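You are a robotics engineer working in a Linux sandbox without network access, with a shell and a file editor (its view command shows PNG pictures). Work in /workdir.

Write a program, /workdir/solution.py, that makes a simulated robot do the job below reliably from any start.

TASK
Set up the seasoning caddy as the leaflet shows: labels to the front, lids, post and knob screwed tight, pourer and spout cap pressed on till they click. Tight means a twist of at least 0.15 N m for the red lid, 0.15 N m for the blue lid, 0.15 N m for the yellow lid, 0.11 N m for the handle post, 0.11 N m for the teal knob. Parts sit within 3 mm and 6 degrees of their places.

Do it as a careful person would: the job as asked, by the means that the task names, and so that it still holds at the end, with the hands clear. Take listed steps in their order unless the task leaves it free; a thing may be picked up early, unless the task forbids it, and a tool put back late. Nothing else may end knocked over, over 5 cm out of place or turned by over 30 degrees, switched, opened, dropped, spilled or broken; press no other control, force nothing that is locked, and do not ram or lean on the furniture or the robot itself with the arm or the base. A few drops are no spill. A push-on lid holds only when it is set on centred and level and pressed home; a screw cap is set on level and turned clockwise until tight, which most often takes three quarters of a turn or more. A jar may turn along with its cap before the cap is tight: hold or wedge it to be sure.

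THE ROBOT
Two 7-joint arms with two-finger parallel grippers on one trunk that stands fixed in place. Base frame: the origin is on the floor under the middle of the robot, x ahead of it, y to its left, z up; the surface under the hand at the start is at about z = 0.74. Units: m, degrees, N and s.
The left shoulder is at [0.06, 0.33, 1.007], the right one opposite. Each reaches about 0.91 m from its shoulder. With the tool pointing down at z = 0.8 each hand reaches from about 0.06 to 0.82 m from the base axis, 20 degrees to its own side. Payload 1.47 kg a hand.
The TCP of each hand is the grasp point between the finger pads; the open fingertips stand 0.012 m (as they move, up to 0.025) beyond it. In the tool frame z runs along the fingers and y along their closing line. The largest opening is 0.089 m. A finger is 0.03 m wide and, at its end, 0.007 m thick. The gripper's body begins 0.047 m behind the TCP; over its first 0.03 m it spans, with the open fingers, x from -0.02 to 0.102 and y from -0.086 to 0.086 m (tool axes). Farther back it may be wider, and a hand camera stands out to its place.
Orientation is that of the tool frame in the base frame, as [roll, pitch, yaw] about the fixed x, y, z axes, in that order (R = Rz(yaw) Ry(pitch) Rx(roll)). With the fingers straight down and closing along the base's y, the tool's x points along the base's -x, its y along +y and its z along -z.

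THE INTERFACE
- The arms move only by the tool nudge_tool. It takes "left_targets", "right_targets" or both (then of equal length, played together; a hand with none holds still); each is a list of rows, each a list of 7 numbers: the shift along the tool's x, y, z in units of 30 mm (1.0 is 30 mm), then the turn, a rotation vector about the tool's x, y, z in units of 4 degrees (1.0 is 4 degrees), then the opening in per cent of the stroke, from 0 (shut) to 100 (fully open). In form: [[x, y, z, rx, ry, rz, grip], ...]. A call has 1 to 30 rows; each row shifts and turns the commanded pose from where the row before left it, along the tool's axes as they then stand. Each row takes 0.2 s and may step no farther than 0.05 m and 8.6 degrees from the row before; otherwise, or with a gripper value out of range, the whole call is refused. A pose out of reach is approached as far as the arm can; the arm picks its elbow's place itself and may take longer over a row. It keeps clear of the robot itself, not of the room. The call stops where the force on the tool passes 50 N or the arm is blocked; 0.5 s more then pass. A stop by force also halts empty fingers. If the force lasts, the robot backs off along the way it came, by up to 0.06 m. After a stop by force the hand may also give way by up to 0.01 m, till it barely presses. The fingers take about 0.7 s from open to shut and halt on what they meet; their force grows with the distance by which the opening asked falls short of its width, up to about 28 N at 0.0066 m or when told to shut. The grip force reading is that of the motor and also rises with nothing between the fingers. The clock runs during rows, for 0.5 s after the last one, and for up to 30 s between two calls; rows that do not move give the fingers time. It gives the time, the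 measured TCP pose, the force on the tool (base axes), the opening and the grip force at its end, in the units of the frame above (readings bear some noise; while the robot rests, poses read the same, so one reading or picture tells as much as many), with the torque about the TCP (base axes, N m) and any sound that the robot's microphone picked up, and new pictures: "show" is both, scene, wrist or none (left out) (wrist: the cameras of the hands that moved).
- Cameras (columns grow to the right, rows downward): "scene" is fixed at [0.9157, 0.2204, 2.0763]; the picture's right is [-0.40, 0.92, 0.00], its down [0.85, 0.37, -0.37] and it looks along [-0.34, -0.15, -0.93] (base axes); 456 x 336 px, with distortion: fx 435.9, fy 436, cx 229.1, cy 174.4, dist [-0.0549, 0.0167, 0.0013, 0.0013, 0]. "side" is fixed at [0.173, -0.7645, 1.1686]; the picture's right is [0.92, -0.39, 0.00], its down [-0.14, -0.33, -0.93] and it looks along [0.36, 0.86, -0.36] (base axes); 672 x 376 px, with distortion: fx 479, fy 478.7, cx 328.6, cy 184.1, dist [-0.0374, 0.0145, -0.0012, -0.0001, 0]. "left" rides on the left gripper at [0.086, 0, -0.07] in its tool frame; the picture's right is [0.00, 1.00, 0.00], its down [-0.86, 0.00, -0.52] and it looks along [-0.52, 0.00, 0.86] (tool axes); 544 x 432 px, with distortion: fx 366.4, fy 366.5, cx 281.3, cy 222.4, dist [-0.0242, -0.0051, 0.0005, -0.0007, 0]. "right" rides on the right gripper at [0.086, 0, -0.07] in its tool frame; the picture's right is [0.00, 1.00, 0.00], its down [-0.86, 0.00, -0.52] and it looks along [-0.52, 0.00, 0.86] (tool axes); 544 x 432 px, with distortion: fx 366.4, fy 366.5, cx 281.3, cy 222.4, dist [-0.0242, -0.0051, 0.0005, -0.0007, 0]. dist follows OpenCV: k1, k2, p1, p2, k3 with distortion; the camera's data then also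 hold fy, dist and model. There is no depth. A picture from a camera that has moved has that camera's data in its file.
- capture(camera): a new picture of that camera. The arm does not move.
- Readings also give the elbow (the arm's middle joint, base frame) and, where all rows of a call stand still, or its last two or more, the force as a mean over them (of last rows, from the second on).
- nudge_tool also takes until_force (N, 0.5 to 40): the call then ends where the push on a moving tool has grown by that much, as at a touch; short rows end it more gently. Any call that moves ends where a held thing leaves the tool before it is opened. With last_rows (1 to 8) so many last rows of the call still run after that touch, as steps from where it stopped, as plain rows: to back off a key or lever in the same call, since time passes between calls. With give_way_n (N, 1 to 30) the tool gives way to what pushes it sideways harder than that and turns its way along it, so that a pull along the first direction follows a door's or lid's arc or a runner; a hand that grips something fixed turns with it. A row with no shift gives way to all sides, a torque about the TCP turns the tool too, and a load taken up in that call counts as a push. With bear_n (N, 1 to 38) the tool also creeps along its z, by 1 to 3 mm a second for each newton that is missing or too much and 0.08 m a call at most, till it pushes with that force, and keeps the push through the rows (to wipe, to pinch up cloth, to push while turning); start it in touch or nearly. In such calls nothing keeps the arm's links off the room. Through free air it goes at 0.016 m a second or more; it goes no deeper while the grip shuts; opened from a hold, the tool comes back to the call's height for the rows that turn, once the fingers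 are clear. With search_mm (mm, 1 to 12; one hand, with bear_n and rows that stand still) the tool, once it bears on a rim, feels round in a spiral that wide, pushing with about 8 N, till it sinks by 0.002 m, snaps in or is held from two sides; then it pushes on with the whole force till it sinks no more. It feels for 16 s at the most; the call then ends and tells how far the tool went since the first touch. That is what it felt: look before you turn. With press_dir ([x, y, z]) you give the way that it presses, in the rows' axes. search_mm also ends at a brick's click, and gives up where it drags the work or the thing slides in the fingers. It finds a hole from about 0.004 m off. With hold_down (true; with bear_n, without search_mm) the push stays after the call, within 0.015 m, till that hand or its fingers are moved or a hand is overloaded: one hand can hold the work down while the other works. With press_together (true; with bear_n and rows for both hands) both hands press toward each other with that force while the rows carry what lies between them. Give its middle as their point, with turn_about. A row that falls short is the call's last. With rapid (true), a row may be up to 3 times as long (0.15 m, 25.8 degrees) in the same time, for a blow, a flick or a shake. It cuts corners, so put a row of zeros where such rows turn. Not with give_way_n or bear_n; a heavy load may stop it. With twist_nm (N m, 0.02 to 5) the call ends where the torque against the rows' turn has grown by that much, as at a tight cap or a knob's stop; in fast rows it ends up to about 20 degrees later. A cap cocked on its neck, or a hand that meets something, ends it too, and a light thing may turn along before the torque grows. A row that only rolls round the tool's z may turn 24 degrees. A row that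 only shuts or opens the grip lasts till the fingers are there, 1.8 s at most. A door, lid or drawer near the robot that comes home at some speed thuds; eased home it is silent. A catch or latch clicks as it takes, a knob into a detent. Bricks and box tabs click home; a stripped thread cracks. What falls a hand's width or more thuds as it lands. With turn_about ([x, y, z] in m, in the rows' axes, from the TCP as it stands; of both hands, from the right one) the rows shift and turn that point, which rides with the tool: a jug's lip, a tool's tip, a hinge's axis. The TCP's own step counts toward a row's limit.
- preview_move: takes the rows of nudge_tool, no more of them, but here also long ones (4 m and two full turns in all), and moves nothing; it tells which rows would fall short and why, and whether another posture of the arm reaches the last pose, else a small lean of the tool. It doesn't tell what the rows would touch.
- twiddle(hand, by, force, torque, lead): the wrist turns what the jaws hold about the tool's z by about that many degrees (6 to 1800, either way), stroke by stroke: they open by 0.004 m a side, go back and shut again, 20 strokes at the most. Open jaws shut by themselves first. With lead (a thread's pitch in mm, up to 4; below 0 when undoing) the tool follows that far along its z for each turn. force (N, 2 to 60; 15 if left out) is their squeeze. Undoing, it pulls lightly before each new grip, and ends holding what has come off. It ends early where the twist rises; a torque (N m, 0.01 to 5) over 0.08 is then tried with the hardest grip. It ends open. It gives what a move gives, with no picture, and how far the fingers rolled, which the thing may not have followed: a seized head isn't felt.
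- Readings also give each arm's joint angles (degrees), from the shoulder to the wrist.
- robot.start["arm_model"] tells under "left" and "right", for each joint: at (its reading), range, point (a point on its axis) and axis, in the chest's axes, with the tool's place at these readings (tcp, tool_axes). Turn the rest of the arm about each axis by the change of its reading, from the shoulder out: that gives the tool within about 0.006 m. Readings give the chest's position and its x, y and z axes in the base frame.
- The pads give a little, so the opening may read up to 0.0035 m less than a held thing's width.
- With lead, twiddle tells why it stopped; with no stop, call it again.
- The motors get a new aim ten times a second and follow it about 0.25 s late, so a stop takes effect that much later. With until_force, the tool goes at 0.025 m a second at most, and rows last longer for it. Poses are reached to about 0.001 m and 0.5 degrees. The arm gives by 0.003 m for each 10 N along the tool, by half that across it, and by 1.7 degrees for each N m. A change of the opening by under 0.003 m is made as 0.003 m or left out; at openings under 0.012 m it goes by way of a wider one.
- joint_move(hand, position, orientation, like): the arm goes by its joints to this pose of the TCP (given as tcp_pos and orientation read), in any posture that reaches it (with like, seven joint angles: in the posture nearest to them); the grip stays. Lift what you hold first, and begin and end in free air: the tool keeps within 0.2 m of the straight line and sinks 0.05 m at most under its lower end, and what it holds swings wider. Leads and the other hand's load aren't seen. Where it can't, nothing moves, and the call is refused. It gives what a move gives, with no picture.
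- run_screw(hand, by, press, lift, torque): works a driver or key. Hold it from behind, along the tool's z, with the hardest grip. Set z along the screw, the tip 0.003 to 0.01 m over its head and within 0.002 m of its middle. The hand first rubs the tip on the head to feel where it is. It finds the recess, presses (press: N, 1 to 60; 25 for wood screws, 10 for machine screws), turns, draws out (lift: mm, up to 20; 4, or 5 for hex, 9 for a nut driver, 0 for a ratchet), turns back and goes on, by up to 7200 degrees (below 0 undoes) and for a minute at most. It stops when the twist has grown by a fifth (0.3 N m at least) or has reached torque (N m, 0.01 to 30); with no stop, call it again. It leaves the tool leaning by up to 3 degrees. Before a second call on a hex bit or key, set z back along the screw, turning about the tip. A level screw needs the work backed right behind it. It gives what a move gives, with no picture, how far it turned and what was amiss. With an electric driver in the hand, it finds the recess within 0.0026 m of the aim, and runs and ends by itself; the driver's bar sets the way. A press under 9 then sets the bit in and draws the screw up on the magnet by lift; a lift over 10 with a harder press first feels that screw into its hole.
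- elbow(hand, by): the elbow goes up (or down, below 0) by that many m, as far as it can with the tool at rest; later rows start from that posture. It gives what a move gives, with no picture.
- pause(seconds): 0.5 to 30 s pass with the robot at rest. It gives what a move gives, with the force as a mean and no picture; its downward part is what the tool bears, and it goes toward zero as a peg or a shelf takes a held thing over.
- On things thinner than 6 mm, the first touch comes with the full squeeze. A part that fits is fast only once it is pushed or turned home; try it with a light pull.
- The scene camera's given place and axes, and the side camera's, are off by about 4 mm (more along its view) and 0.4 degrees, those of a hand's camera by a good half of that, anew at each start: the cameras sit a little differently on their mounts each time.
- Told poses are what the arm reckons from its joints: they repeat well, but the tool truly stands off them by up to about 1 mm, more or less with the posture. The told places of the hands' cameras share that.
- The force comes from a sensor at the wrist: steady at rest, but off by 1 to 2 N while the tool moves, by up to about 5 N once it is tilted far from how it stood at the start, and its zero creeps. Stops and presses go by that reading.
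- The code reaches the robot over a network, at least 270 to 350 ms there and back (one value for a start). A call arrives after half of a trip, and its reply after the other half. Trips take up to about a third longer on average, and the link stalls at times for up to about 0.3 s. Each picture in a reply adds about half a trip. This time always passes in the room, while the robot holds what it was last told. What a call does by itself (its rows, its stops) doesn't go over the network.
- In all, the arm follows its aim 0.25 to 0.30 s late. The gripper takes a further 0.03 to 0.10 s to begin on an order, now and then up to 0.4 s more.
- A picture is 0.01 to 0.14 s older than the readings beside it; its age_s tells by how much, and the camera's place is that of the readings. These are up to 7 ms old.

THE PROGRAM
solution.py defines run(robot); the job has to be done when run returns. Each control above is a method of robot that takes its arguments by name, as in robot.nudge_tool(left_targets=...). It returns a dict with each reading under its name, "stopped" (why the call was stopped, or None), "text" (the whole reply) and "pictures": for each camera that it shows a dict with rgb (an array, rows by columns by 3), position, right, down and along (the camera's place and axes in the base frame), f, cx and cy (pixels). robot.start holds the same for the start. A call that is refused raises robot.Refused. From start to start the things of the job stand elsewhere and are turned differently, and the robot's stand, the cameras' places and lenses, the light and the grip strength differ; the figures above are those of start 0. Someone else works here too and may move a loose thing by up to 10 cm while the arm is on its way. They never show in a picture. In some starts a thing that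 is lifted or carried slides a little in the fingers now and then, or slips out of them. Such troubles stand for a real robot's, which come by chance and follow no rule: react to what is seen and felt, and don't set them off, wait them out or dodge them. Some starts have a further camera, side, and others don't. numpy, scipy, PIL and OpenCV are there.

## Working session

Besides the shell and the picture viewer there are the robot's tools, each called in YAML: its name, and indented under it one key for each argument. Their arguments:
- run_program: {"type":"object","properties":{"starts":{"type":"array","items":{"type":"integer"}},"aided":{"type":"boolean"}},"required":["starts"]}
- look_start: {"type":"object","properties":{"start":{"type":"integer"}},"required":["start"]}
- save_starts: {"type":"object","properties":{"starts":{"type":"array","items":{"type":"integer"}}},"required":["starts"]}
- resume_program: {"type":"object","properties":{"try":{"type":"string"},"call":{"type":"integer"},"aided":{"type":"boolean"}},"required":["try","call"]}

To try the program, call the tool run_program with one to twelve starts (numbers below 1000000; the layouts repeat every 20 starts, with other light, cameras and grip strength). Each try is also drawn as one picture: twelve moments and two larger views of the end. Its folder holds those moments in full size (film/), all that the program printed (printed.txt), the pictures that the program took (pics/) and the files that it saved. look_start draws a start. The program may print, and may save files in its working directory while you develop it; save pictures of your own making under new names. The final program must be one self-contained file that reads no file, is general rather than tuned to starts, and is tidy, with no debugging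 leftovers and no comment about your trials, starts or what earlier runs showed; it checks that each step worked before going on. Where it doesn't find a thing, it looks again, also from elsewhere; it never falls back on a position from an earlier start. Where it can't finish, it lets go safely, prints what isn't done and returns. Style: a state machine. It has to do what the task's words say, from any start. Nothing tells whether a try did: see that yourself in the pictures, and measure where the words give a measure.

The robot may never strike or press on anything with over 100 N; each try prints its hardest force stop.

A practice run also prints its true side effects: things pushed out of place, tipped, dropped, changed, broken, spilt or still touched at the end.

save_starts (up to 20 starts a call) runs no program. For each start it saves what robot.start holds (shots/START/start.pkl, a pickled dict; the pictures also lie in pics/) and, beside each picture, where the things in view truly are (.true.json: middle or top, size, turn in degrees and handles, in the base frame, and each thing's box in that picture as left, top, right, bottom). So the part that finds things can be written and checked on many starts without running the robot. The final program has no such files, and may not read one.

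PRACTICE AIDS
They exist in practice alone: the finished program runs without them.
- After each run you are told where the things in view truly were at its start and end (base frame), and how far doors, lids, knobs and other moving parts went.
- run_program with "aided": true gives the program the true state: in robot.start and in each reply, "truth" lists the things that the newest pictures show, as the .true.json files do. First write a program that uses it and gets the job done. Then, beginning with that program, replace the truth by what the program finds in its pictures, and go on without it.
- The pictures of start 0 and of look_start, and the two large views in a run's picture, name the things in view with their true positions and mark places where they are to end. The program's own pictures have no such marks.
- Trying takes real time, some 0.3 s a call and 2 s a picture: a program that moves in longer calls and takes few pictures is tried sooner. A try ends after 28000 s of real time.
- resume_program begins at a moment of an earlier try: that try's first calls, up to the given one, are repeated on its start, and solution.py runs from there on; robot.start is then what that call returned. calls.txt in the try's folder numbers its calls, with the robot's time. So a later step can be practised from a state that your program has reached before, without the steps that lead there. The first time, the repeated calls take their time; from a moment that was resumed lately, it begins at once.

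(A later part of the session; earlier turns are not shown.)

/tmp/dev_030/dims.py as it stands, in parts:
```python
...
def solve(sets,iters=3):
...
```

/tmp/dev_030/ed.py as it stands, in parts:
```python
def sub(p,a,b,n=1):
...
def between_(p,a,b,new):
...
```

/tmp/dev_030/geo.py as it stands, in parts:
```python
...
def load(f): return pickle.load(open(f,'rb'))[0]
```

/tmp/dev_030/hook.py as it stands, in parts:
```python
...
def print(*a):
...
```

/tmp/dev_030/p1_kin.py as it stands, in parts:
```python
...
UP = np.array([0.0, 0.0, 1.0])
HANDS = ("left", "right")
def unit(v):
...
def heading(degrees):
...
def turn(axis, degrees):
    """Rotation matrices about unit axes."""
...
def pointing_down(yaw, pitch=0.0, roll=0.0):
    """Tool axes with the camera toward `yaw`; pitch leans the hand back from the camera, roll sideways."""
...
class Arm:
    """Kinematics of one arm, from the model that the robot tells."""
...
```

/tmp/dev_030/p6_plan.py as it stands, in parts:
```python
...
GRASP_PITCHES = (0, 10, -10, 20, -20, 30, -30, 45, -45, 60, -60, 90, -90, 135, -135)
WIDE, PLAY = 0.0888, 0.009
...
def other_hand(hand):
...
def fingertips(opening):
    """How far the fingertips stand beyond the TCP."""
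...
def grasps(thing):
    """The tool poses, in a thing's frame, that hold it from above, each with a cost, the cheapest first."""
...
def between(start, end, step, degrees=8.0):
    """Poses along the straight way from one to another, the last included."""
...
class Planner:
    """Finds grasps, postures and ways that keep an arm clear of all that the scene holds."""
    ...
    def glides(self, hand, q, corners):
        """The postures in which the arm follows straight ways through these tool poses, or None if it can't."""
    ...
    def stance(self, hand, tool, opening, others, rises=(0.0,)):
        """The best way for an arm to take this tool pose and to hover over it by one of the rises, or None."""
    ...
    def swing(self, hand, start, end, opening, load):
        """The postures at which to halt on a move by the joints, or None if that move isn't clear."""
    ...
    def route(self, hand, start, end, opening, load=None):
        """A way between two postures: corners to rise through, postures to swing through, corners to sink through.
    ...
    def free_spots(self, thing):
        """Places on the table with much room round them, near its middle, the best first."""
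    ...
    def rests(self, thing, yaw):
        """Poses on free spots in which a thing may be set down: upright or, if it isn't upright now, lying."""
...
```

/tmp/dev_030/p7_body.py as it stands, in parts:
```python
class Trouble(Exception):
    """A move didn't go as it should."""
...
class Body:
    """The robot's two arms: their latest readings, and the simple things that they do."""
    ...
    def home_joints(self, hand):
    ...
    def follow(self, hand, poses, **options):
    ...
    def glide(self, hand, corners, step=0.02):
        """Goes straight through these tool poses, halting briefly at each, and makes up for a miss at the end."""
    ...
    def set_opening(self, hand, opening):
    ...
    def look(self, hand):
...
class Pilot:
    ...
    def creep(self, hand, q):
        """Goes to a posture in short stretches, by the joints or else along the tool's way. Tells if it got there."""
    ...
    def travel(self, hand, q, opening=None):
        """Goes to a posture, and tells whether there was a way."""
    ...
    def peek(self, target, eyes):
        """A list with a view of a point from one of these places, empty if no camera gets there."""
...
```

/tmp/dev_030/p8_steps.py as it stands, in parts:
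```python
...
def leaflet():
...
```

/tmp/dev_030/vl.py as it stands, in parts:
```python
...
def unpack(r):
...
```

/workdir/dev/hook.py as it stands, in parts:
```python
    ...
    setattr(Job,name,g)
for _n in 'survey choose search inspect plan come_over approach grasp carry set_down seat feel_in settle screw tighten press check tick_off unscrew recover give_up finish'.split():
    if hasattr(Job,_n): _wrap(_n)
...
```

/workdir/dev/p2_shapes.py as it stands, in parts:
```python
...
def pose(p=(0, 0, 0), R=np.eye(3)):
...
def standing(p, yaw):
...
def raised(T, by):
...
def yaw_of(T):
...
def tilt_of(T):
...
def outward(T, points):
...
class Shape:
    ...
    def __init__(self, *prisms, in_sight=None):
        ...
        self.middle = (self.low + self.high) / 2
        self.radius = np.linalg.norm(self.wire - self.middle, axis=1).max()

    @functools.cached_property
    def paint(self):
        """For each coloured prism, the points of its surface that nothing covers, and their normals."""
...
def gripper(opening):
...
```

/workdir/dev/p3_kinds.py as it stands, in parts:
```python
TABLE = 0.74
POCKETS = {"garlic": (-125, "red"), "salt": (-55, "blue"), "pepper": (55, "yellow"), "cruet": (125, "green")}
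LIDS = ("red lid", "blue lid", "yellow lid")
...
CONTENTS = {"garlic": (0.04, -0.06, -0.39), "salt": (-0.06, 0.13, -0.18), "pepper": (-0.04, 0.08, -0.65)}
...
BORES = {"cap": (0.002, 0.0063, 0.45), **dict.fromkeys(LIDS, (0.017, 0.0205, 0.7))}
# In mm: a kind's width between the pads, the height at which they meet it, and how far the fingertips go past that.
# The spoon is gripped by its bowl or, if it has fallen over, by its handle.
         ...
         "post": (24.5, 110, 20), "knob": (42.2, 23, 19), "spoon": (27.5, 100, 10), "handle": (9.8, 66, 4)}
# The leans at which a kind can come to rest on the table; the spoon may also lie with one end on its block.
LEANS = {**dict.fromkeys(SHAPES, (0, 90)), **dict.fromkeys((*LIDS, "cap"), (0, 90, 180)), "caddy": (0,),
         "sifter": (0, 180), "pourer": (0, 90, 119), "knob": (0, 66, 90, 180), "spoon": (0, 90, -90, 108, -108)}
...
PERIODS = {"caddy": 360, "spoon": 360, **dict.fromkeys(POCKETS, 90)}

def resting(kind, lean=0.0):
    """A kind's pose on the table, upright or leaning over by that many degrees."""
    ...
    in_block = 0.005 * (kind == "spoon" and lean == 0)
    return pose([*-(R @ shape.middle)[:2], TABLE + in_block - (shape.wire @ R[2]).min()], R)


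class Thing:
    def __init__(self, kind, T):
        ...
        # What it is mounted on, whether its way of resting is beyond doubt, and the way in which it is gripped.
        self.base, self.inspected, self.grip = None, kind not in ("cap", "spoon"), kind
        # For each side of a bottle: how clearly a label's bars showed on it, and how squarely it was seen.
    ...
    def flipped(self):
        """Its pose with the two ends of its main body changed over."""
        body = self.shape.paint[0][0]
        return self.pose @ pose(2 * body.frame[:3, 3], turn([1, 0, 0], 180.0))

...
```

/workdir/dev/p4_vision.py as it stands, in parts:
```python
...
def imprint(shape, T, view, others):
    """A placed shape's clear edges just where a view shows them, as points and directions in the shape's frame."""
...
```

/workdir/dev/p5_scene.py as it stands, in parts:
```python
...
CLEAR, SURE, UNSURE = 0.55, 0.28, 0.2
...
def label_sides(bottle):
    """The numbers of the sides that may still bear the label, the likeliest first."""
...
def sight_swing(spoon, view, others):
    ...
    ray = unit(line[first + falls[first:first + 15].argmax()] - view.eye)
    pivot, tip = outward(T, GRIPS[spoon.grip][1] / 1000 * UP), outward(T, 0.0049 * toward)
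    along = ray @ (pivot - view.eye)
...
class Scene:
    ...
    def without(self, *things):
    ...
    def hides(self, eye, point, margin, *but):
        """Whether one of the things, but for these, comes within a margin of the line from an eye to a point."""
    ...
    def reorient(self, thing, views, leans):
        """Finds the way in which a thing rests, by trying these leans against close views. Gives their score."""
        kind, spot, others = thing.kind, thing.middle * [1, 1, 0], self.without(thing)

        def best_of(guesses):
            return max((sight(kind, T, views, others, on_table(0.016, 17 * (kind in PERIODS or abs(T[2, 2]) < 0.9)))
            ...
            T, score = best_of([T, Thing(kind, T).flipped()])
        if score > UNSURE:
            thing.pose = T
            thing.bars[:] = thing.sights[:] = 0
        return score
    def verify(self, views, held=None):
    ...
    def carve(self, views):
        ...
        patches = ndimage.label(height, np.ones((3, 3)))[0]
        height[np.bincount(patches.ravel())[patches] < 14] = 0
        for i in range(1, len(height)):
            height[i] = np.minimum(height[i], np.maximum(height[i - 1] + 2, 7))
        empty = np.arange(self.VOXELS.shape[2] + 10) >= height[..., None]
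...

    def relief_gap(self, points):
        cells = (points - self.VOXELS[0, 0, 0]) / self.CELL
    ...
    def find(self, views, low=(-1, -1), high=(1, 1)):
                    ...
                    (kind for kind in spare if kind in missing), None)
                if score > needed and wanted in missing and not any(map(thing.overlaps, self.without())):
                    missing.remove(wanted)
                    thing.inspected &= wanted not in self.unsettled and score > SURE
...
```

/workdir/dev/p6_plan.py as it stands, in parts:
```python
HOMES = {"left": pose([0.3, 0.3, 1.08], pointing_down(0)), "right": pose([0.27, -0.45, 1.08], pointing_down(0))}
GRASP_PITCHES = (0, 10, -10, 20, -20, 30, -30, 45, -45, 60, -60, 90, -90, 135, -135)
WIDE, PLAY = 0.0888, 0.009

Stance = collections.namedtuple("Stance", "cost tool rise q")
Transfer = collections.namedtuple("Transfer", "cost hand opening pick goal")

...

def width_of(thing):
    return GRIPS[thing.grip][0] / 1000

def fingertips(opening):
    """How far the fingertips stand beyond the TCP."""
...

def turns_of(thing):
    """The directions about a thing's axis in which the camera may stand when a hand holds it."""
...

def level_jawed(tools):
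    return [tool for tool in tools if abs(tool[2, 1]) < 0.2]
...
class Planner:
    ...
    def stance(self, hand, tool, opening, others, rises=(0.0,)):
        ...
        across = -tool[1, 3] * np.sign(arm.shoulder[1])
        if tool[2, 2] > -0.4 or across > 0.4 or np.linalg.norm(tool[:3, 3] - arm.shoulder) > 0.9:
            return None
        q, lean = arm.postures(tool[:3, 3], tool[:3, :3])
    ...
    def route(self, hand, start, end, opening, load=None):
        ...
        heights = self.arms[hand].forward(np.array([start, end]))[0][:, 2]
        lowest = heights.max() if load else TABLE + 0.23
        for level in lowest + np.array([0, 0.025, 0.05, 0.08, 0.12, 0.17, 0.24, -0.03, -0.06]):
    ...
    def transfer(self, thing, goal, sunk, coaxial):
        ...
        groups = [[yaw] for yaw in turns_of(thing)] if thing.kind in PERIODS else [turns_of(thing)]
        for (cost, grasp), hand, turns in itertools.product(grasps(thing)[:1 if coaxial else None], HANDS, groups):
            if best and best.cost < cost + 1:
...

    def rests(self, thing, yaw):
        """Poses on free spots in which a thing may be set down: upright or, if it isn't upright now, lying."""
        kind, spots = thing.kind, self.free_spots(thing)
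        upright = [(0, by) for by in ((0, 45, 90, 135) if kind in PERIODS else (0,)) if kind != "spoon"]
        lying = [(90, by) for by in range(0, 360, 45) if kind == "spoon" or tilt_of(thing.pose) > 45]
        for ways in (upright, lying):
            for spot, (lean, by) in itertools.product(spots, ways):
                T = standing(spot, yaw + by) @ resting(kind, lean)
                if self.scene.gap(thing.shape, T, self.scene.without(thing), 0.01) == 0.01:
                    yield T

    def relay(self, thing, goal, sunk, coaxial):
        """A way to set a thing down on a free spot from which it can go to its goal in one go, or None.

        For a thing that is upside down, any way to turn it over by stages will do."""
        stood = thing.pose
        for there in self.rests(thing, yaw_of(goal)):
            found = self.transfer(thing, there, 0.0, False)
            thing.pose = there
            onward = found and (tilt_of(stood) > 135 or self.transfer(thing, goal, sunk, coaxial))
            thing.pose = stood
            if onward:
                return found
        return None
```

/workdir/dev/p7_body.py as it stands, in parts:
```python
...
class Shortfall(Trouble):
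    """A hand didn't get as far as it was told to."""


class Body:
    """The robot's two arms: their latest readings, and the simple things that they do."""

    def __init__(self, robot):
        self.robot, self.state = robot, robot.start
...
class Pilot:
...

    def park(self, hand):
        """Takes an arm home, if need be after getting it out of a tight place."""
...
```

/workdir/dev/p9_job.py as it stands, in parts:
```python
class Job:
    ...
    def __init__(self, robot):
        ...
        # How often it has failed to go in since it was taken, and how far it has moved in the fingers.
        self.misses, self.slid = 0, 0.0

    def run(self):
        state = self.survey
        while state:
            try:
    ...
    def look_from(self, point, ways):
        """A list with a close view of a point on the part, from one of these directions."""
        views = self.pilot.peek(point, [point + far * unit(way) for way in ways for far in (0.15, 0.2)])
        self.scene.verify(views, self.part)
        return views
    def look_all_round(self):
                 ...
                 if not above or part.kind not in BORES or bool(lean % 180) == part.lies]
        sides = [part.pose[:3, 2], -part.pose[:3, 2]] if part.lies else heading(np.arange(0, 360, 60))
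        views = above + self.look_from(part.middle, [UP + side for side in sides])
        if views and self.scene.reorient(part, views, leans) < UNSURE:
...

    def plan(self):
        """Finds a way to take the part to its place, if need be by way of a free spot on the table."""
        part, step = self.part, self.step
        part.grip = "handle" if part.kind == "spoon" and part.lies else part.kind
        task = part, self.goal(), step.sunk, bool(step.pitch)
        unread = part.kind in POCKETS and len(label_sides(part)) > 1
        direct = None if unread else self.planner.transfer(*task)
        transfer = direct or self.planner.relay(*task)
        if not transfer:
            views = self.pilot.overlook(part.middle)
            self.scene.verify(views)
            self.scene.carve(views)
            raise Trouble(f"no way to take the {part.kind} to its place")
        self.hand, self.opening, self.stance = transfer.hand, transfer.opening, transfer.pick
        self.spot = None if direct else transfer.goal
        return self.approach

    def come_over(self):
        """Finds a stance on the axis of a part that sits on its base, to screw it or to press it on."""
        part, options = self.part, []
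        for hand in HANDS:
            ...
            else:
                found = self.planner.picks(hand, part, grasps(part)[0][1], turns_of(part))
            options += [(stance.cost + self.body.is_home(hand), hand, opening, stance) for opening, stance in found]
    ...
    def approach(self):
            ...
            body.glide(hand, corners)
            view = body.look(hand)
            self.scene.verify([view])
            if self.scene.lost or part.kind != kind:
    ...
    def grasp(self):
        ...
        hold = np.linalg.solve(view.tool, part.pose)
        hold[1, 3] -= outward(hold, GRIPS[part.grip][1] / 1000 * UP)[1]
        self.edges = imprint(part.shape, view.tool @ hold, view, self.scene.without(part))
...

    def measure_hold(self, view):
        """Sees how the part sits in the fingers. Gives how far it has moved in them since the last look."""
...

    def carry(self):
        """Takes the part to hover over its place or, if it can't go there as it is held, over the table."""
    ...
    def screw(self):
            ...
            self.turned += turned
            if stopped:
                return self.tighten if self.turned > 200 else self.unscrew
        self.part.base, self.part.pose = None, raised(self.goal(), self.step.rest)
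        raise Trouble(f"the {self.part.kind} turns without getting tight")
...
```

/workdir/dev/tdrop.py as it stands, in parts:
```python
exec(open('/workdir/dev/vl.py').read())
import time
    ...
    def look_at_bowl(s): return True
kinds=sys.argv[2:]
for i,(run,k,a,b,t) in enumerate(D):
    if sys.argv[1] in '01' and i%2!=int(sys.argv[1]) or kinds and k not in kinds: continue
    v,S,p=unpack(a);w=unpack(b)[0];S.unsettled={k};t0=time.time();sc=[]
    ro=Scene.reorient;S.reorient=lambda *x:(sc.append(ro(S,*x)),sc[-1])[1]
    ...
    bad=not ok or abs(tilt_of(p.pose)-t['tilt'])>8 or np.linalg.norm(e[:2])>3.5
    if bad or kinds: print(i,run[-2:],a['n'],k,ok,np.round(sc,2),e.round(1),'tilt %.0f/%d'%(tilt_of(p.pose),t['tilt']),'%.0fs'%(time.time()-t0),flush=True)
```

View /workdir/pics/m.png

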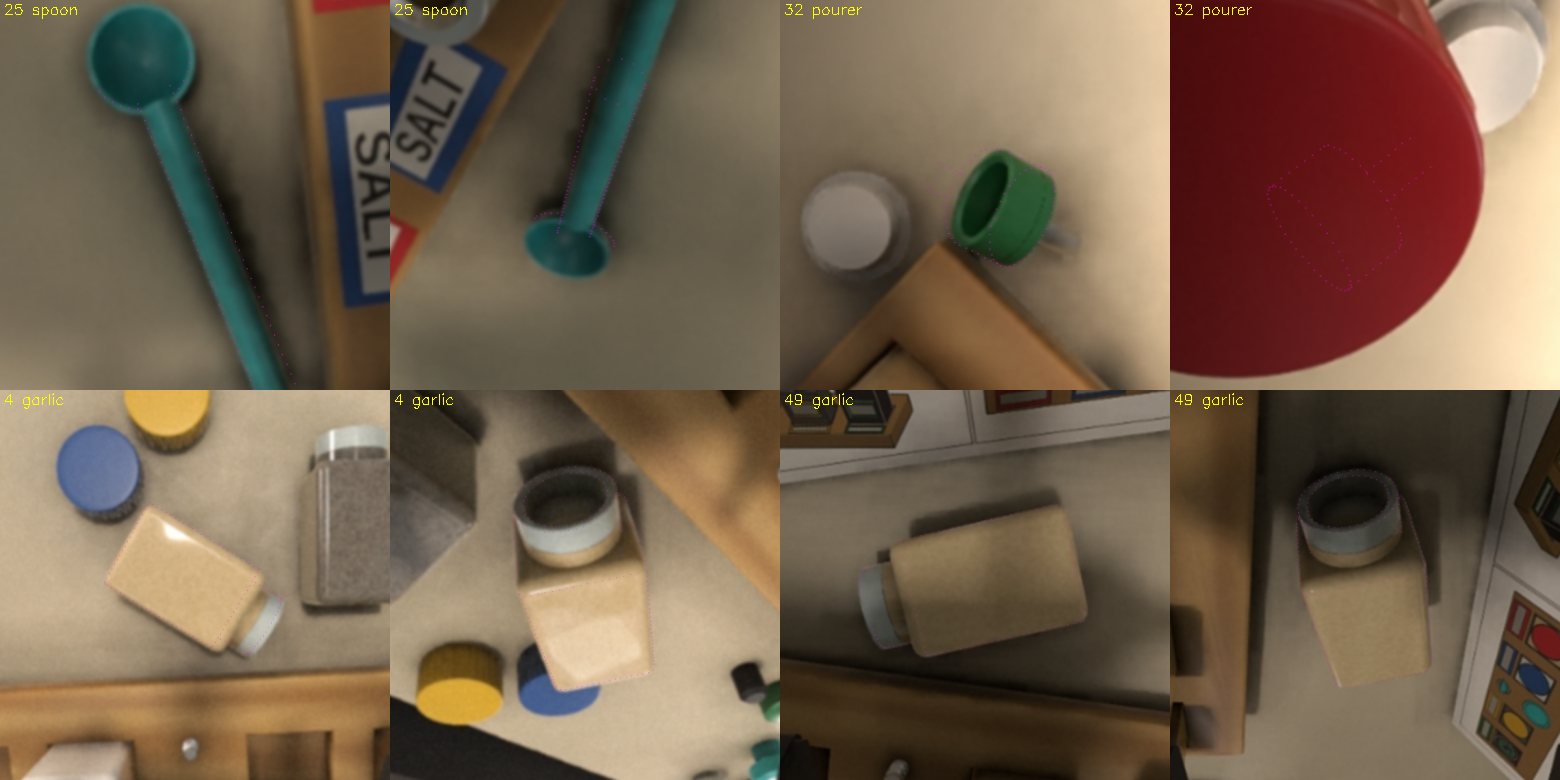

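```bash
cd /workdir; export OMP_NUM_THREADS=1 OPENBLAS_NUM_THREADS=1; python3 - <<'E'
exec(open('/workdir/dev/ed.py').read())
import re
# ---- kinds
between_('p3_kinds.py',"# In mm: a kind's width",'# The leans at which','')
sub('p3_kinds.py','''def resting(kind, lean=0.0):''','''class Grip:
    """A way to hold a thing, given in mm: its width between the pads, the height at which they meet it, and how
    far the fingertips go past that toward its foot. `turns` tells where round its axis the camera may stand."""

    def __init__(self, width, height, depth, turns=range(0, 360, 30)):
        self.width, self.height, self.depth, self.turns = width / 1000, height / 1000, depth / 1000, turns


GRIPS = {**dict.fromkeys(CONTENTS, Grip(45.9, 54, 13, range(0, 360, 90))),
         **dict.fromkeys(LIDS, Grip(43.7, 14, 9)), "cruet": Grip(45.9, 64, 14, range(0, 360, 90)),
         "sifter": Grip(34.3, 12, 7), "pourer": Grip(31.6, 11, 7), "cap": Grip(17.7, 13, 9),
         "post": Grip(24.5, 110, 20), "knob": Grip(42.2, 23, 19), "spoon": Grip(27.5, 100, 10, (90, 270))}
# For what has fallen on its head, and for a spoon that lies: such a thing goes from one hand to the other.
SPARE_GRIPS = {**dict.fromkeys(LIDS, Grip(43.7, 7, -6)), "sifter": Grip(28, 3, -3), "cap": Grip(17.7, 5, -4),
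               "knob": Grip(26.2, 8, -6), "spoon": Grip(9.8, 62, 2.5, (90, 270))}


def resting(kind, lean=0.0):''')
sub('p3_kinds.py','-(R @ shape.middle)[:2]','-(R @ shape.core)[:2]')
sub('p3_kinds.py','''kind not in ("cap", "spoon"), kind''','''kind not in ("cap", "spoon"), GRIPS.get(kind)''')
sub('p3_kinds.py','''        body = self.shape.paint[0][0]
        return self.pose @ pose(2 * body.frame[:3, 3], turn''','''        return self.pose @ pose(2 * self.shape.core, turn''')
sub('p2_shapes.py','''        self.radius = np.linalg.norm(self.wire - self.middle, axis=1).max()
''','''        self.radius = np.linalg.norm(self.wire - self.middle, axis=1).max()
        self.core = next((prism.frame[:3, 3] for prism in self.solids if prism.colour), self.middle)
''')
# ---- scene
sub('p5_scene.py','GRIPS[spoon.grip][1] / 1000 * UP','spoon.grip.height * UP')
sub('p5_scene.py','thing.kind, thing.middle * [1, 1, 0], self.without(thing)\n\n        def best_of','thing.kind, outward(thing.pose, thing.shape.core) * [1, 1, 0], self.without(thing)\n\n        def best_of')
sub('p5_scene.py','''        height[np.bincount(patches.ravel())[patches] < 14] = 0
''','''        height[np.bincount(patches.ravel())[patches] < 14] = 0
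        self.fixtures = np.isin(patches, patches[height > 20])
''')
sub('p5_scene.py','''    def relief_gap(self, points):''','''    def is_mirage(self, thing):
        """Whether a thing that has fallen seems to lie where something tall stands, as the leaflet's pictures do."""
        cell = (thing.middle - self.VOXELS[0, 0, 0])[:2, None] / self.CELL
        return thing.kind in self.unsettled and ndimage.map_coordinates(self.fixtures, cell, order=0, cval=1)[0]

    def relief_gap(self, points):''')
sub('p5_scene.py','''                if score > needed and wanted in missing and not any(map(thing.overlaps, self.without())):
''','''                if score > needed and wanted in missing and not (
                        self.is_mirage(thing) or any(map(thing.overlaps, self.without()))):
''')
sub('p5_scene.py','''        if score > UNSURE:
            thing.pose = T
            thing.bars[:]''','''        score *= not self.is_mirage(Thing(kind, T))
        if score > UNSURE:
            thing.pose = T
            thing.bars[:]''')
# ---- planner
between_('p6_plan.py','def width_of','def fingertips','')
between_('p6_plan.py','def turns_of','def level_jawed','''def grasps(grip):
    """The tool poses, in a thing's frame, that hold it with a grip, each with a cost, the cheapest first."""
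    found, depth = [], abs(grip.depth)
    for pitch, aside in itertools.product(GRASP_PITCHES, (0, 0.011, -0.011)):
        lean = math.radians(abs(pitch))
        past = max(depth * math.cos(lean) - 0.01 * math.sin(lean), min(depth, 0.0045))
        pad = pose([-aside, 0, past - fingertips(grip.width)])
        cost = 0.7 * bool(pitch) + abs(pitch) / 12 + 200 * abs(aside)
        found.append((cost, pose(grip.height * UP, pointing_down(0, pitch + 180 * (grip.depth < 0))) @ pad))
    return sorted(found, key=lambda grasp: grasp[0])


''')
sub('p6_plan.py','90, -90, 135, -135)','90, -90, 120, -120)')
sub('p6_plan.py','WIDE, PLAY = 0.0888, 0.009\n','''WIDE, PLAY = 0.0888, 0.009
# Where the hands meet, and the way back along its fingers by which a hand waits for that.
MEETING, WAITING = (0.45, -0.03, 1.03), pose([0, 0, -0.1])
''')
sub('p6_plan.py','''Transfer = collections''','''Meeting = collections.namedtuple("Meeting", "cost offer wait grasp")
Transfer = collections''')
sub('p6_plan.py','''        if tool[2, 2] > -0.4 or across > 0.4 or np.linalg.norm(tool[:3, 3] - arm.shoulder) > 0.9:
''','''        flattest = 0.1 if tool[2, 3] > TABLE + 0.25 else -0.4
        if tool[2, 2] > flattest or across > 0.4 or np.linalg.norm(tool[:3, 3] - arm.shoulder) > 0.9:
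''')
sub('p6_plan.py','lowest = heights.max() if load else TABLE + 0.23','lowest = min(heights.max() if load else np.inf, TABLE + 0.23)')
between_('p6_plan.py','    def rests',None,'''    def rests(self, thing, yaw):
        """Poses on free spots in which a thing may be set down: upright or, if it lies now, lying."""
        kind, spots = thing.kind, self.free_spots(thing)
        upright = [(0, by) for by in ((0, 45, 90, 135) if kind in PERIODS else (0,)) if kind != "spoon"]
        lying = [(90, by) for by in range(0, 360, 45) if (kind == "spoon" or thing.lies) and 90 in LEANS[kind]]
        for ways in (upright, lying):
            for spot, (lean, by) in itertools.product(spots, ways):
                T = standing(spot, yaw + by) @ resting(kind, lean)
                if self.scene.gap(thing.shape, T, self.scene.without(thing), 0.01) == 0.01:
                    yield T

    def relay(self, thing, goal, sunk, coaxial):
        """A way to set a thing down on a free spot from which it can go to its goal in one go, or None."""
        stood = thing.pose
        for there in self.rests(thing, yaw_of(goal)):
            found = self.transfer(thing, there, 0.0, False)
            thing.pose = there
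            onward = found and self.transfer(thing, goal, sunk, coaxial)
            thing.pose = stood
            if onward:
                return found
        return None

    def meeting(self, giver, thing, hold):
        """The best way for the other hand to take a held thing from its top, high over the table, or None."""
        taker, grip, others, found = other_hand(giver), GRIPS[thing.kind], self.scene.without(thing), []
        toward = np.sign(self.arms[giver].shoulder[1])
        for lift, yaw in itertools.product((0, 0.004, 0.008), grip.turns):
            grasp = standing(lift * UP, yaw) @ grasps(grip)[0][1]
            if found and found[0].grasp[2, 3] < grasp[2, 3] - 0.001 or any(gripper(thing.grip.width + play).gap(
                    pose(), gripper(grip.width + play), hold @ grasp, 0.003) < 0.0025 for play in (0, PLAY)):
                continue
            for pitch, roll in itertools.product((90, 70, 45), range(0, 360, 90)):
                take = pose(MEETING, turn([1, 0, 0], 180.0 + toward * pitch) @ turn(UP, roll))
                tool = take @ np.linalg.inv(hold @ grasp)
                offer = toward * tool[1, 2] < -0.4 and self.stance(giver, tool, thing.grip.width, others)
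                wait = offer and self.stance(taker, take @ WAITING, grip.width + PLAY, others)
                if wait and self.glides(taker, wait.q, [take]) is not None and self.glides(
                        giver, offer.q, [tool @ WAITING]) is not None:
                    found.append(Meeting(offer.cost + wait.cost, offer, wait, grasp))
        return min(found, key=lambda meeting: meeting.cost, default=None)

    def exchange(self, thing, hands):
        """A way to take a thing with one of these hands, as it rests, so that it can be handed over, or None."""
        def flatness(option):
            return option[0] / 100 + min((thing.pose @ standing([0, 0, 0], yaw) @ option[1])[2, 2] for yaw in turns)

        turns = thing.grip.turns
        for _, grasp in sorted(grasps(thing.grip), key=flatness):
            picks = [(hand, *pick) for hand in hands for pick in self.picks(hand, thing, grasp, turns)[:1]]
            for hand, opening, pick in sorted(picks, key=lambda option: option[2].cost):
                hold = np.linalg.solve(pick.tool, thing.pose)
                meeting = self.meeting(hand, thing, hold)
                if meeting and self.route(hand, pick.q, meeting.offer.q, thing.grip.width, (thing, hold)):
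                    return Transfer(pick.cost + meeting.cost, hand, opening, pick, None)
        return None
''')
for f in ('p6_plan.py','p9_job.py'):
    p='/workdir/dev/'+f;s=open(p).read()
    s=re.sub(r'width_of\(([a-z.]+)\)',r'\1.grip.width',s);s=re.sub(r'turns_of\(([a-z.]+)\)',r'\1.grip.turns',s)
    s=s.replace('grasps(thing)[','grasps(thing.grip)[').replace('grasps(part)[','grasps(part.grip)[').replace('GRIPS[part.grip][1] / 1000 * UP','part.grip.height * UP')
    open(p,'w').write(s)
# ---- body
sub('p7_body.py','''    """A hand didn't get as far as it was told to."""
''','''    """A hand didn't get as far as it was told to."""


def expect_no_stop(stopped):
    if stopped:
        raise (Trouble if "left the tool" in stopped else Shortfall)(stopped)
''')
sub('p7_body.py','''        if stopped:
            raise Trouble(stopped)
        if miss''','''        expect_no_stop(stopped)
        if miss''')
sub('p7_body.py','''        if stopped:
            raise Trouble(stopped)
        return True''','''        expect_no_stop(stopped)
        return True''')
sub('p7_body.py','''    def park(self, hand):''','''    def come_to_meet(self, hand, q, opening):
        """Takes an arm from its home to a posture on its own side, while the other one stays out."""
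        halts = self.planner.swing(hand, self.body.joints(hand), q, opening, None)
        self.body.set_opening(hand, opening)
        return halts and all(self.body.swing(hand, halt) or self.creep(hand, halt) for halt in halts)

    def park(self, hand):''')
# ---- job
sub('p9_job.py','''        self.misses, self.slid = 0, 0.0

    def run''','''        self.misses, self.slid = 0, 0.0
        # Whether it has been taken so that it must go to the other hand first.
        self.passes = False

    def run''')
sub('p9_job.py','''        views = self.pilot.peek(point, [point + far * unit(way) for way in ways for far in (0.15, 0.2)])
''','''        eyes = [point + far * unit(way) for way in ways for far in (0.15, 0.2)]
        views = self.pilot.peek(point, [eye for eye in eyes if not self.scene.hides(eye, point, 0.005, self.part)]
                                or eyes)
''')
sub('p9_job.py','''        sides = [part.pose[:3, 2], -part.pose[:3, 2]] if part.lies else heading(np.arange(0, 360, 60))
''','''        side = part.pose[:3, 2 if part.kind in BORES else 0]
        sides = [side, -side] if part.lies else heading(np.arange(0, 360, 60))
''')
between_('p9_job.py','    def plan(self)','    def come_over','''    def plan(self):
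        """Finds a way to take the part to its place, if need be by way of a free spot or of the other hand."""
        part, step, planner = self.part, self.step, self.planner
        awkward = part.kind in SPARE_GRIPS and tilt_of(part.pose) > (45 if part.kind == "spoon" else 135)
        part.grip = (SPARE_GRIPS if awkward else GRIPS)[part.kind]
        task = part, self.goal(), step.sunk, bool(step.pitch)
        unread = part.kind in POCKETS and len(label_sides(part)) > 1
        direct = None if unread or awkward else planner.transfer(*task)
        transfer = direct or not awkward and planner.relay(*task) or planner.exchange(part, HANDS)
        if not transfer:
            views = self.pilot.overlook(part.middle)
            self.scene.verify(views)
            self.scene.carve(views)
            part.inspected &= not part.lies
            raise Trouble(f"no way to take the {part.kind} to its place")
        self.hand, self.opening, self.stance = transfer.hand, transfer.opening, transfer.pick
        self.spot, self.passes = None if direct else transfer.goal, transfer.goal is None
        return self.approach

''')
between_('p9_job.py','''        view = body.look(hand)
        hold = np.linalg.solve(view.tool, part.pose)''','    def measure_hold','''        self.origin = part.pose
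        self.note_hold()
        body.glide(hand, [raised(body.tool(hand), self.stance.rise)], 0.01)
        self.measure_hold(body.look(hand))
        return self.hand_over if self.passes else self.carry

    def note_hold(self):
        """Notes how the part sits, and shows, between fingers that have just shut on it."""
        part, view = self.part, self.body.look(self.hand)
        hold = np.linalg.solve(view.tool, part.pose)
        hold[1, 3] -= outward(hold, part.grip.height * UP)[1]
        self.edges = imprint(part.shape, view.tool @ hold, view, self.scene.without(part))
        self.pilot.loads[self.hand] = part, hold
        self.misses, self.slid = 0, 0.0

''')
sub('p9_job.py','''    def carry(self):''','''    def hand_over(self):
        """Holds the part out high over the table, for the other hand to take it from its top."""
        body, part, giver, taker = self.body, self.part, self.hand, other_hand(self.hand)
        self.passes, self.spot, grip = False, self.origin, GRIPS[part.kind]
        meeting = self.planner.meeting(giver, part, self.hold)
        if not (meeting and self.pilot.travel(giver, meeting.offer.q)
                and self.pilot.come_to_meet(taker, meeting.wait.q, grip.width + 2 * PLAY)):
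            raise Trouble(f"the hands can't meet with the {part.kind}")
        self.measure_hold(body.look(giver))
        tool = part.pose @ meeting.grasp
        body.glide(taker, [tool @ WAITING, tool @ pose([0, 0, -0.04])])
        if not body.follow(taker, between(body.tool(taker), tool, 0.003), until_force=4):
            body.set_opening(taker, 0)
        has_it = body.grips[taker] == 0 and -0.005 < body.opening(taker) - grip.width < 0.003
        leaver = giver if has_it else taker
        body.set_opening(leaver, (part.grip if has_it else grip).width + 2 * PLAY)
        if has_it:
            self.pilot.loads[giver], self.pilot.loads[taker] = None, (part, np.linalg.inv(meeting.grasp))
            self.hand, part.grip, self.edges = taker, grip, None
            self.spot = None if part.kind == "spoon" else next(self.planner.rests(part, yaw_of(self.goal())), None)
        for hand in (leaver, other_hand(leaver)):
            body.glide(hand, [body.tool(hand) @ WAITING], 0.01)
        if not has_it:
            raise Trouble(f"the {taker} hand didn't get hold of the {part.kind}")
        part.pose = body.tool(taker) @ self.hold
        self.note_hold()
        return self.carry

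    def carry(self):''')
sub('hook.py','grasp carry','grasp hand_over carry')
E
grep -n "width_of\|turns_of\|leans_of" dev/p*.py; cat > dev/tswap.py <<'E'
exec(open('/workdir/dev/tdrop.py').read().split('kinds=sys')[0])
class FB:
    def __init__(s,st):
        s.arms={h:Arm(st,h) for h in HANDS};s.q={h:Body.home_joints(s,h) for h in HANDS};s.homes=dict(s.q)
    def joints(s,h): return s.q[h]
    def is_home(s,h): return True
kinds=sys.argv[2:];seen=set()
for i,(run,k,a,b,t) in enumerate(D):
    key=(run,k,t['tilt'],*np.round(t['centre'],2))
    if t['tilt']<10 or key in seen: continue
    seen.add(key)
    if sys.argv[1] in '01' and len(seen)%2!=int(sys.argv[1]) or kinds and k not in kinds: continue
    v,S,p=unpack(a);w=unpack(b)[0];S.carve([]);S.unsettled={k};J=FJ(S,p,[v,w]);ok=J.look_all_round()
    J.body=B=FB(pickle.load(open(f'/workdir/runs/{run}/start.pkl','rb')));J.planner=P=Planner(B,S)
    J.todo=[s for s in leaflet() if s.name in [n for n,_ in a['snap']['todo']]];t0=time.time()
    class PL:
        def overlook(s,x): return []
    J.pilot=PL()
    try:
        J.plan();o='%s lean %.0f %s'%(J.hand,180-tilt_of(J.stance.tool),'PASS' if J.passes else 'direct' if J.spot is None else 'relay%.0f'%tilt_of(J.spot))
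        if J.passes:
            m=P.meeting(J.hand,p,np.linalg.solve(J.stance.tool,p.pose));g=other_hand(J.hand)
            o+=' cost %.1f z%.0f %s %s swing %s'%(m.cost,1e3*m.grasp[2,3],m.offer.q.round(),m.wait.q.round(),bool(P.swing(g,B.homes[g],m.wait.q,.06,None)))
    except Trouble as e: o='NO WAY'
    print(i,run[-2:],k,ok,'tilt %.0f/%d'%(tilt_of(p.pose),t['tilt']),o.replace('.',' ') if 0 else o,'%.0fs'%(time.time()-t0),flush=True)
E
sed -i 's/v,S,p=unpack(a);w=unpack(b)\[0\];S.unsettled={k};t0/v,S,p=unpack(a);w=unpack(b)[0];S.carve([]);S.unsettled={k};t0/' dev/tdrop.py
(timeout 540 python3 dev/tswap.py 0 > /tmp/f1.txt 2>&1 &) ; timeout 540 python3 dev/tswap.py 1 > /tmp/f2.txt 2>&1; sleep 30; sort -n /tmp/f1.txt /tmp/f2.txt | sed 's/\. / /g; s/  */ /g'
```

```text
2 60 spoon True tilt 90/89 right lean 0 PASS cost 0.7 z115 [ 4 -12 11 132 55 60 -105.] [ 12 -13 7 121 49 65 90.] swing True 0s
3 61 pepper True tilt 90/90 left lean 45 relay0 2s
4 61 garlic True tilt 90/90 right lean 0 relay90 14s
6 61 post True tilt 90/90 right lean 30 relay0 2s
7 61 post True tilt 90/90 right lean 60 relay0 3s
9 61 knob True tilt 66/66 right lean 46 relay0 3s
10 61 spoon True tilt 90/89 right lean 0 PASS cost 0.8 z119 [ 23 -12 -6 132 52 58 -102.] [ 12 -13 7 121 49 65 90.] swing True 0s
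11 61 spoon True tilt 90/89 right lean 0 PASS cost 0.7 z115 [ 4 -12 11 132 55 60 -105.] [ 12 -13 7 121 49 65 90.] swing True 0s
13 62 blue lid True tilt 90/90 left lean 30 relay0 1s
14 62 red lid True tilt 180/180 right lean 0 PASS cost 3.2 z29 [ 86 19 -88 139 101 106 42.] [ 86 19 -88 139 101 106 132.] swing False 1s
16 62 cap True tilt 90/90 right lean 0 relay90 5s
17 62 cap True tilt 90/90 right lean 60 direct 0s
18 62 knob True tilt 180/180 right lean 0 PASS cost 3.2 z28 [ 86 19 -88 139 101 106 -138.] [ 86 19 -88 139 101 106 132.] swing False 1s
19 62 spoon True tilt 90/90 right lean 0 PASS cost 0.7 z115 [ 4 -12 10 132 55 60 75.] [ 12 -13 7 121 49 65 -90.] swing True 0s
23 63 knob True tilt 180/180 NO WAY 4s
24 63 spoon True tilt 90/90 right lean 0 PASS cost 0.7 z115 [ 4 -12 10 132 55 60 -105.] [ 12 -13 7 121 49 65 90.] swing True 0s
25 63 spoon True tilt 108/89 left lean 12 PASS cost 1.0 z115 [ 2 -10 17 130 62 59 -105.] [ 25 -12 -25 134 69 76 60.] swing True 1s
26 64 salt True tilt 90/58 left lean 60 relay0 1s
27 64 cruet True tilt 90/90 NO WAY 22s
28 64 salt True tilt 90/90 left lean 60 relay0 0s
29 64 sifter True tilt 180/180 right lean 0 PASS cost 3.2 z34 [-84 22 89 139 79 69 -18.] [ 86 19 -88 139 101 106 -48.] swing True 3s
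30 64 blue lid True tilt 90/90 left lean 60 relay0 1s
31 64 pourer True tilt 119/120 NO WAY 13s
32 64 pourer True tilt 119/119 NO WAY 12s
33 64 pourer True tilt 90/90 NO WAY 20s
38 66 sifter True tilt 180/180 left lean 0 PASS cost 2.9 z34 [ 88 13 -81 137 104 95 -48.] [-88 14 84 138 77 82 -48.] swing True 3s
39 66 blue lid True tilt 180/180 left lean 0 PASS cost 2.8 z29 [ 88 12 -78 137 105 93 -138.] [-88 14 84 138 77 82 132.] swing True 1s
40 66 blue lid True tilt 180/180 right lean 0 PASS cost 3.2 z29 [ 86 19 -88 139 101 106 132.] [ 86 19 -88 139 101 106 42.] swing False 1s
42 66 cap True tilt 90/90 right lean 0 relay90 5s
44 66 spoon True tilt 90/90 right lean 0 PASS cost 0.7 z115 [ 4 -12 10 132 55 60 -105.] [ 12 -13 7 121 49 65 90.] swing True 0s
46 67 garlic True tilt 90/90 left lean 30 relay0 0s
47 67 sifter True tilt 180/180 right lean 0 PASS cost 2.8 z34 [ -71 10 74 138 86 81 -141.] [ 86 19 -88 139 101 106 132.] swing False 3s
49 68 garlic True tilt 90/90 NO WAY 14s
55 68 spoon True tilt 108/108 right lean 12 PASS cost 0.9 z115 [ 9 -13 1 132 57 64 -108.] [ -9 -11 16 133 79 76 60.] swing True 1s
56 68 spoon True tilt 90/89 NO WAY 0s
57 69 garlic True tilt 90/90 left lean 30 relay0 3s
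59 69 cap True tilt 90/90 right lean 60 direct 1s
60 69 knob True tilt 180/180 right lean 0 PASS cost 3.2 z28 [ 86 19 -88 139 101 106 42.] [ 86 19 -88 139 101 106 -48.] swing True 1s
61 69 spoon True tilt 90/89 right lean 0 PASS cost 0.7 z115 [ 4 -12 10 132 55 60 -105.] [ 12 -13 7 121 49 65 90.] swing True 0s
62 70 garlic True tilt 90/90 left lean 0 relay90 6s
65 70 pourer True tilt 90/88 left lean 45 direct 1s
66 79 garlic True tilt 90/90 left lean 45 relay0 1s
67 79 sifter True tilt 180/180 left lean 0 PASS cost 2.9 z34 [ 88 13 -81 137 104 95 -48.] [-89 14 84 138 77 83 -48.] swing False 3s
68 79 sifter True tilt 180/180 left lean 0 PASS cost 2.9 z34 [ 88 13 -81 137 104 95 -18.] [-89 14 84 138 77 83 -48.] swing False 3s
72 79 knob True tilt 180/180 right lean 0 PASS cost 3.2 z28 [ 86 19 -88 139 101 106 42.] [ 86 19 -88 138 101 106 -48.] swing True 1s
73 79 spoon True tilt 90/87 right lean 0 PASS cost 0.7 z115 [ 4 -12 11 132 55 60 75.] [ 12 -13 7 121 49 65 -90.] swing True 0s
75 79 spoon True tilt 90/87 left lean 0 PASS cost 0.7 z115 [ 24 -8 -0 129 55 52 -99.] [ 2 -16 8 122 49 73 84.] swing True 0s
```

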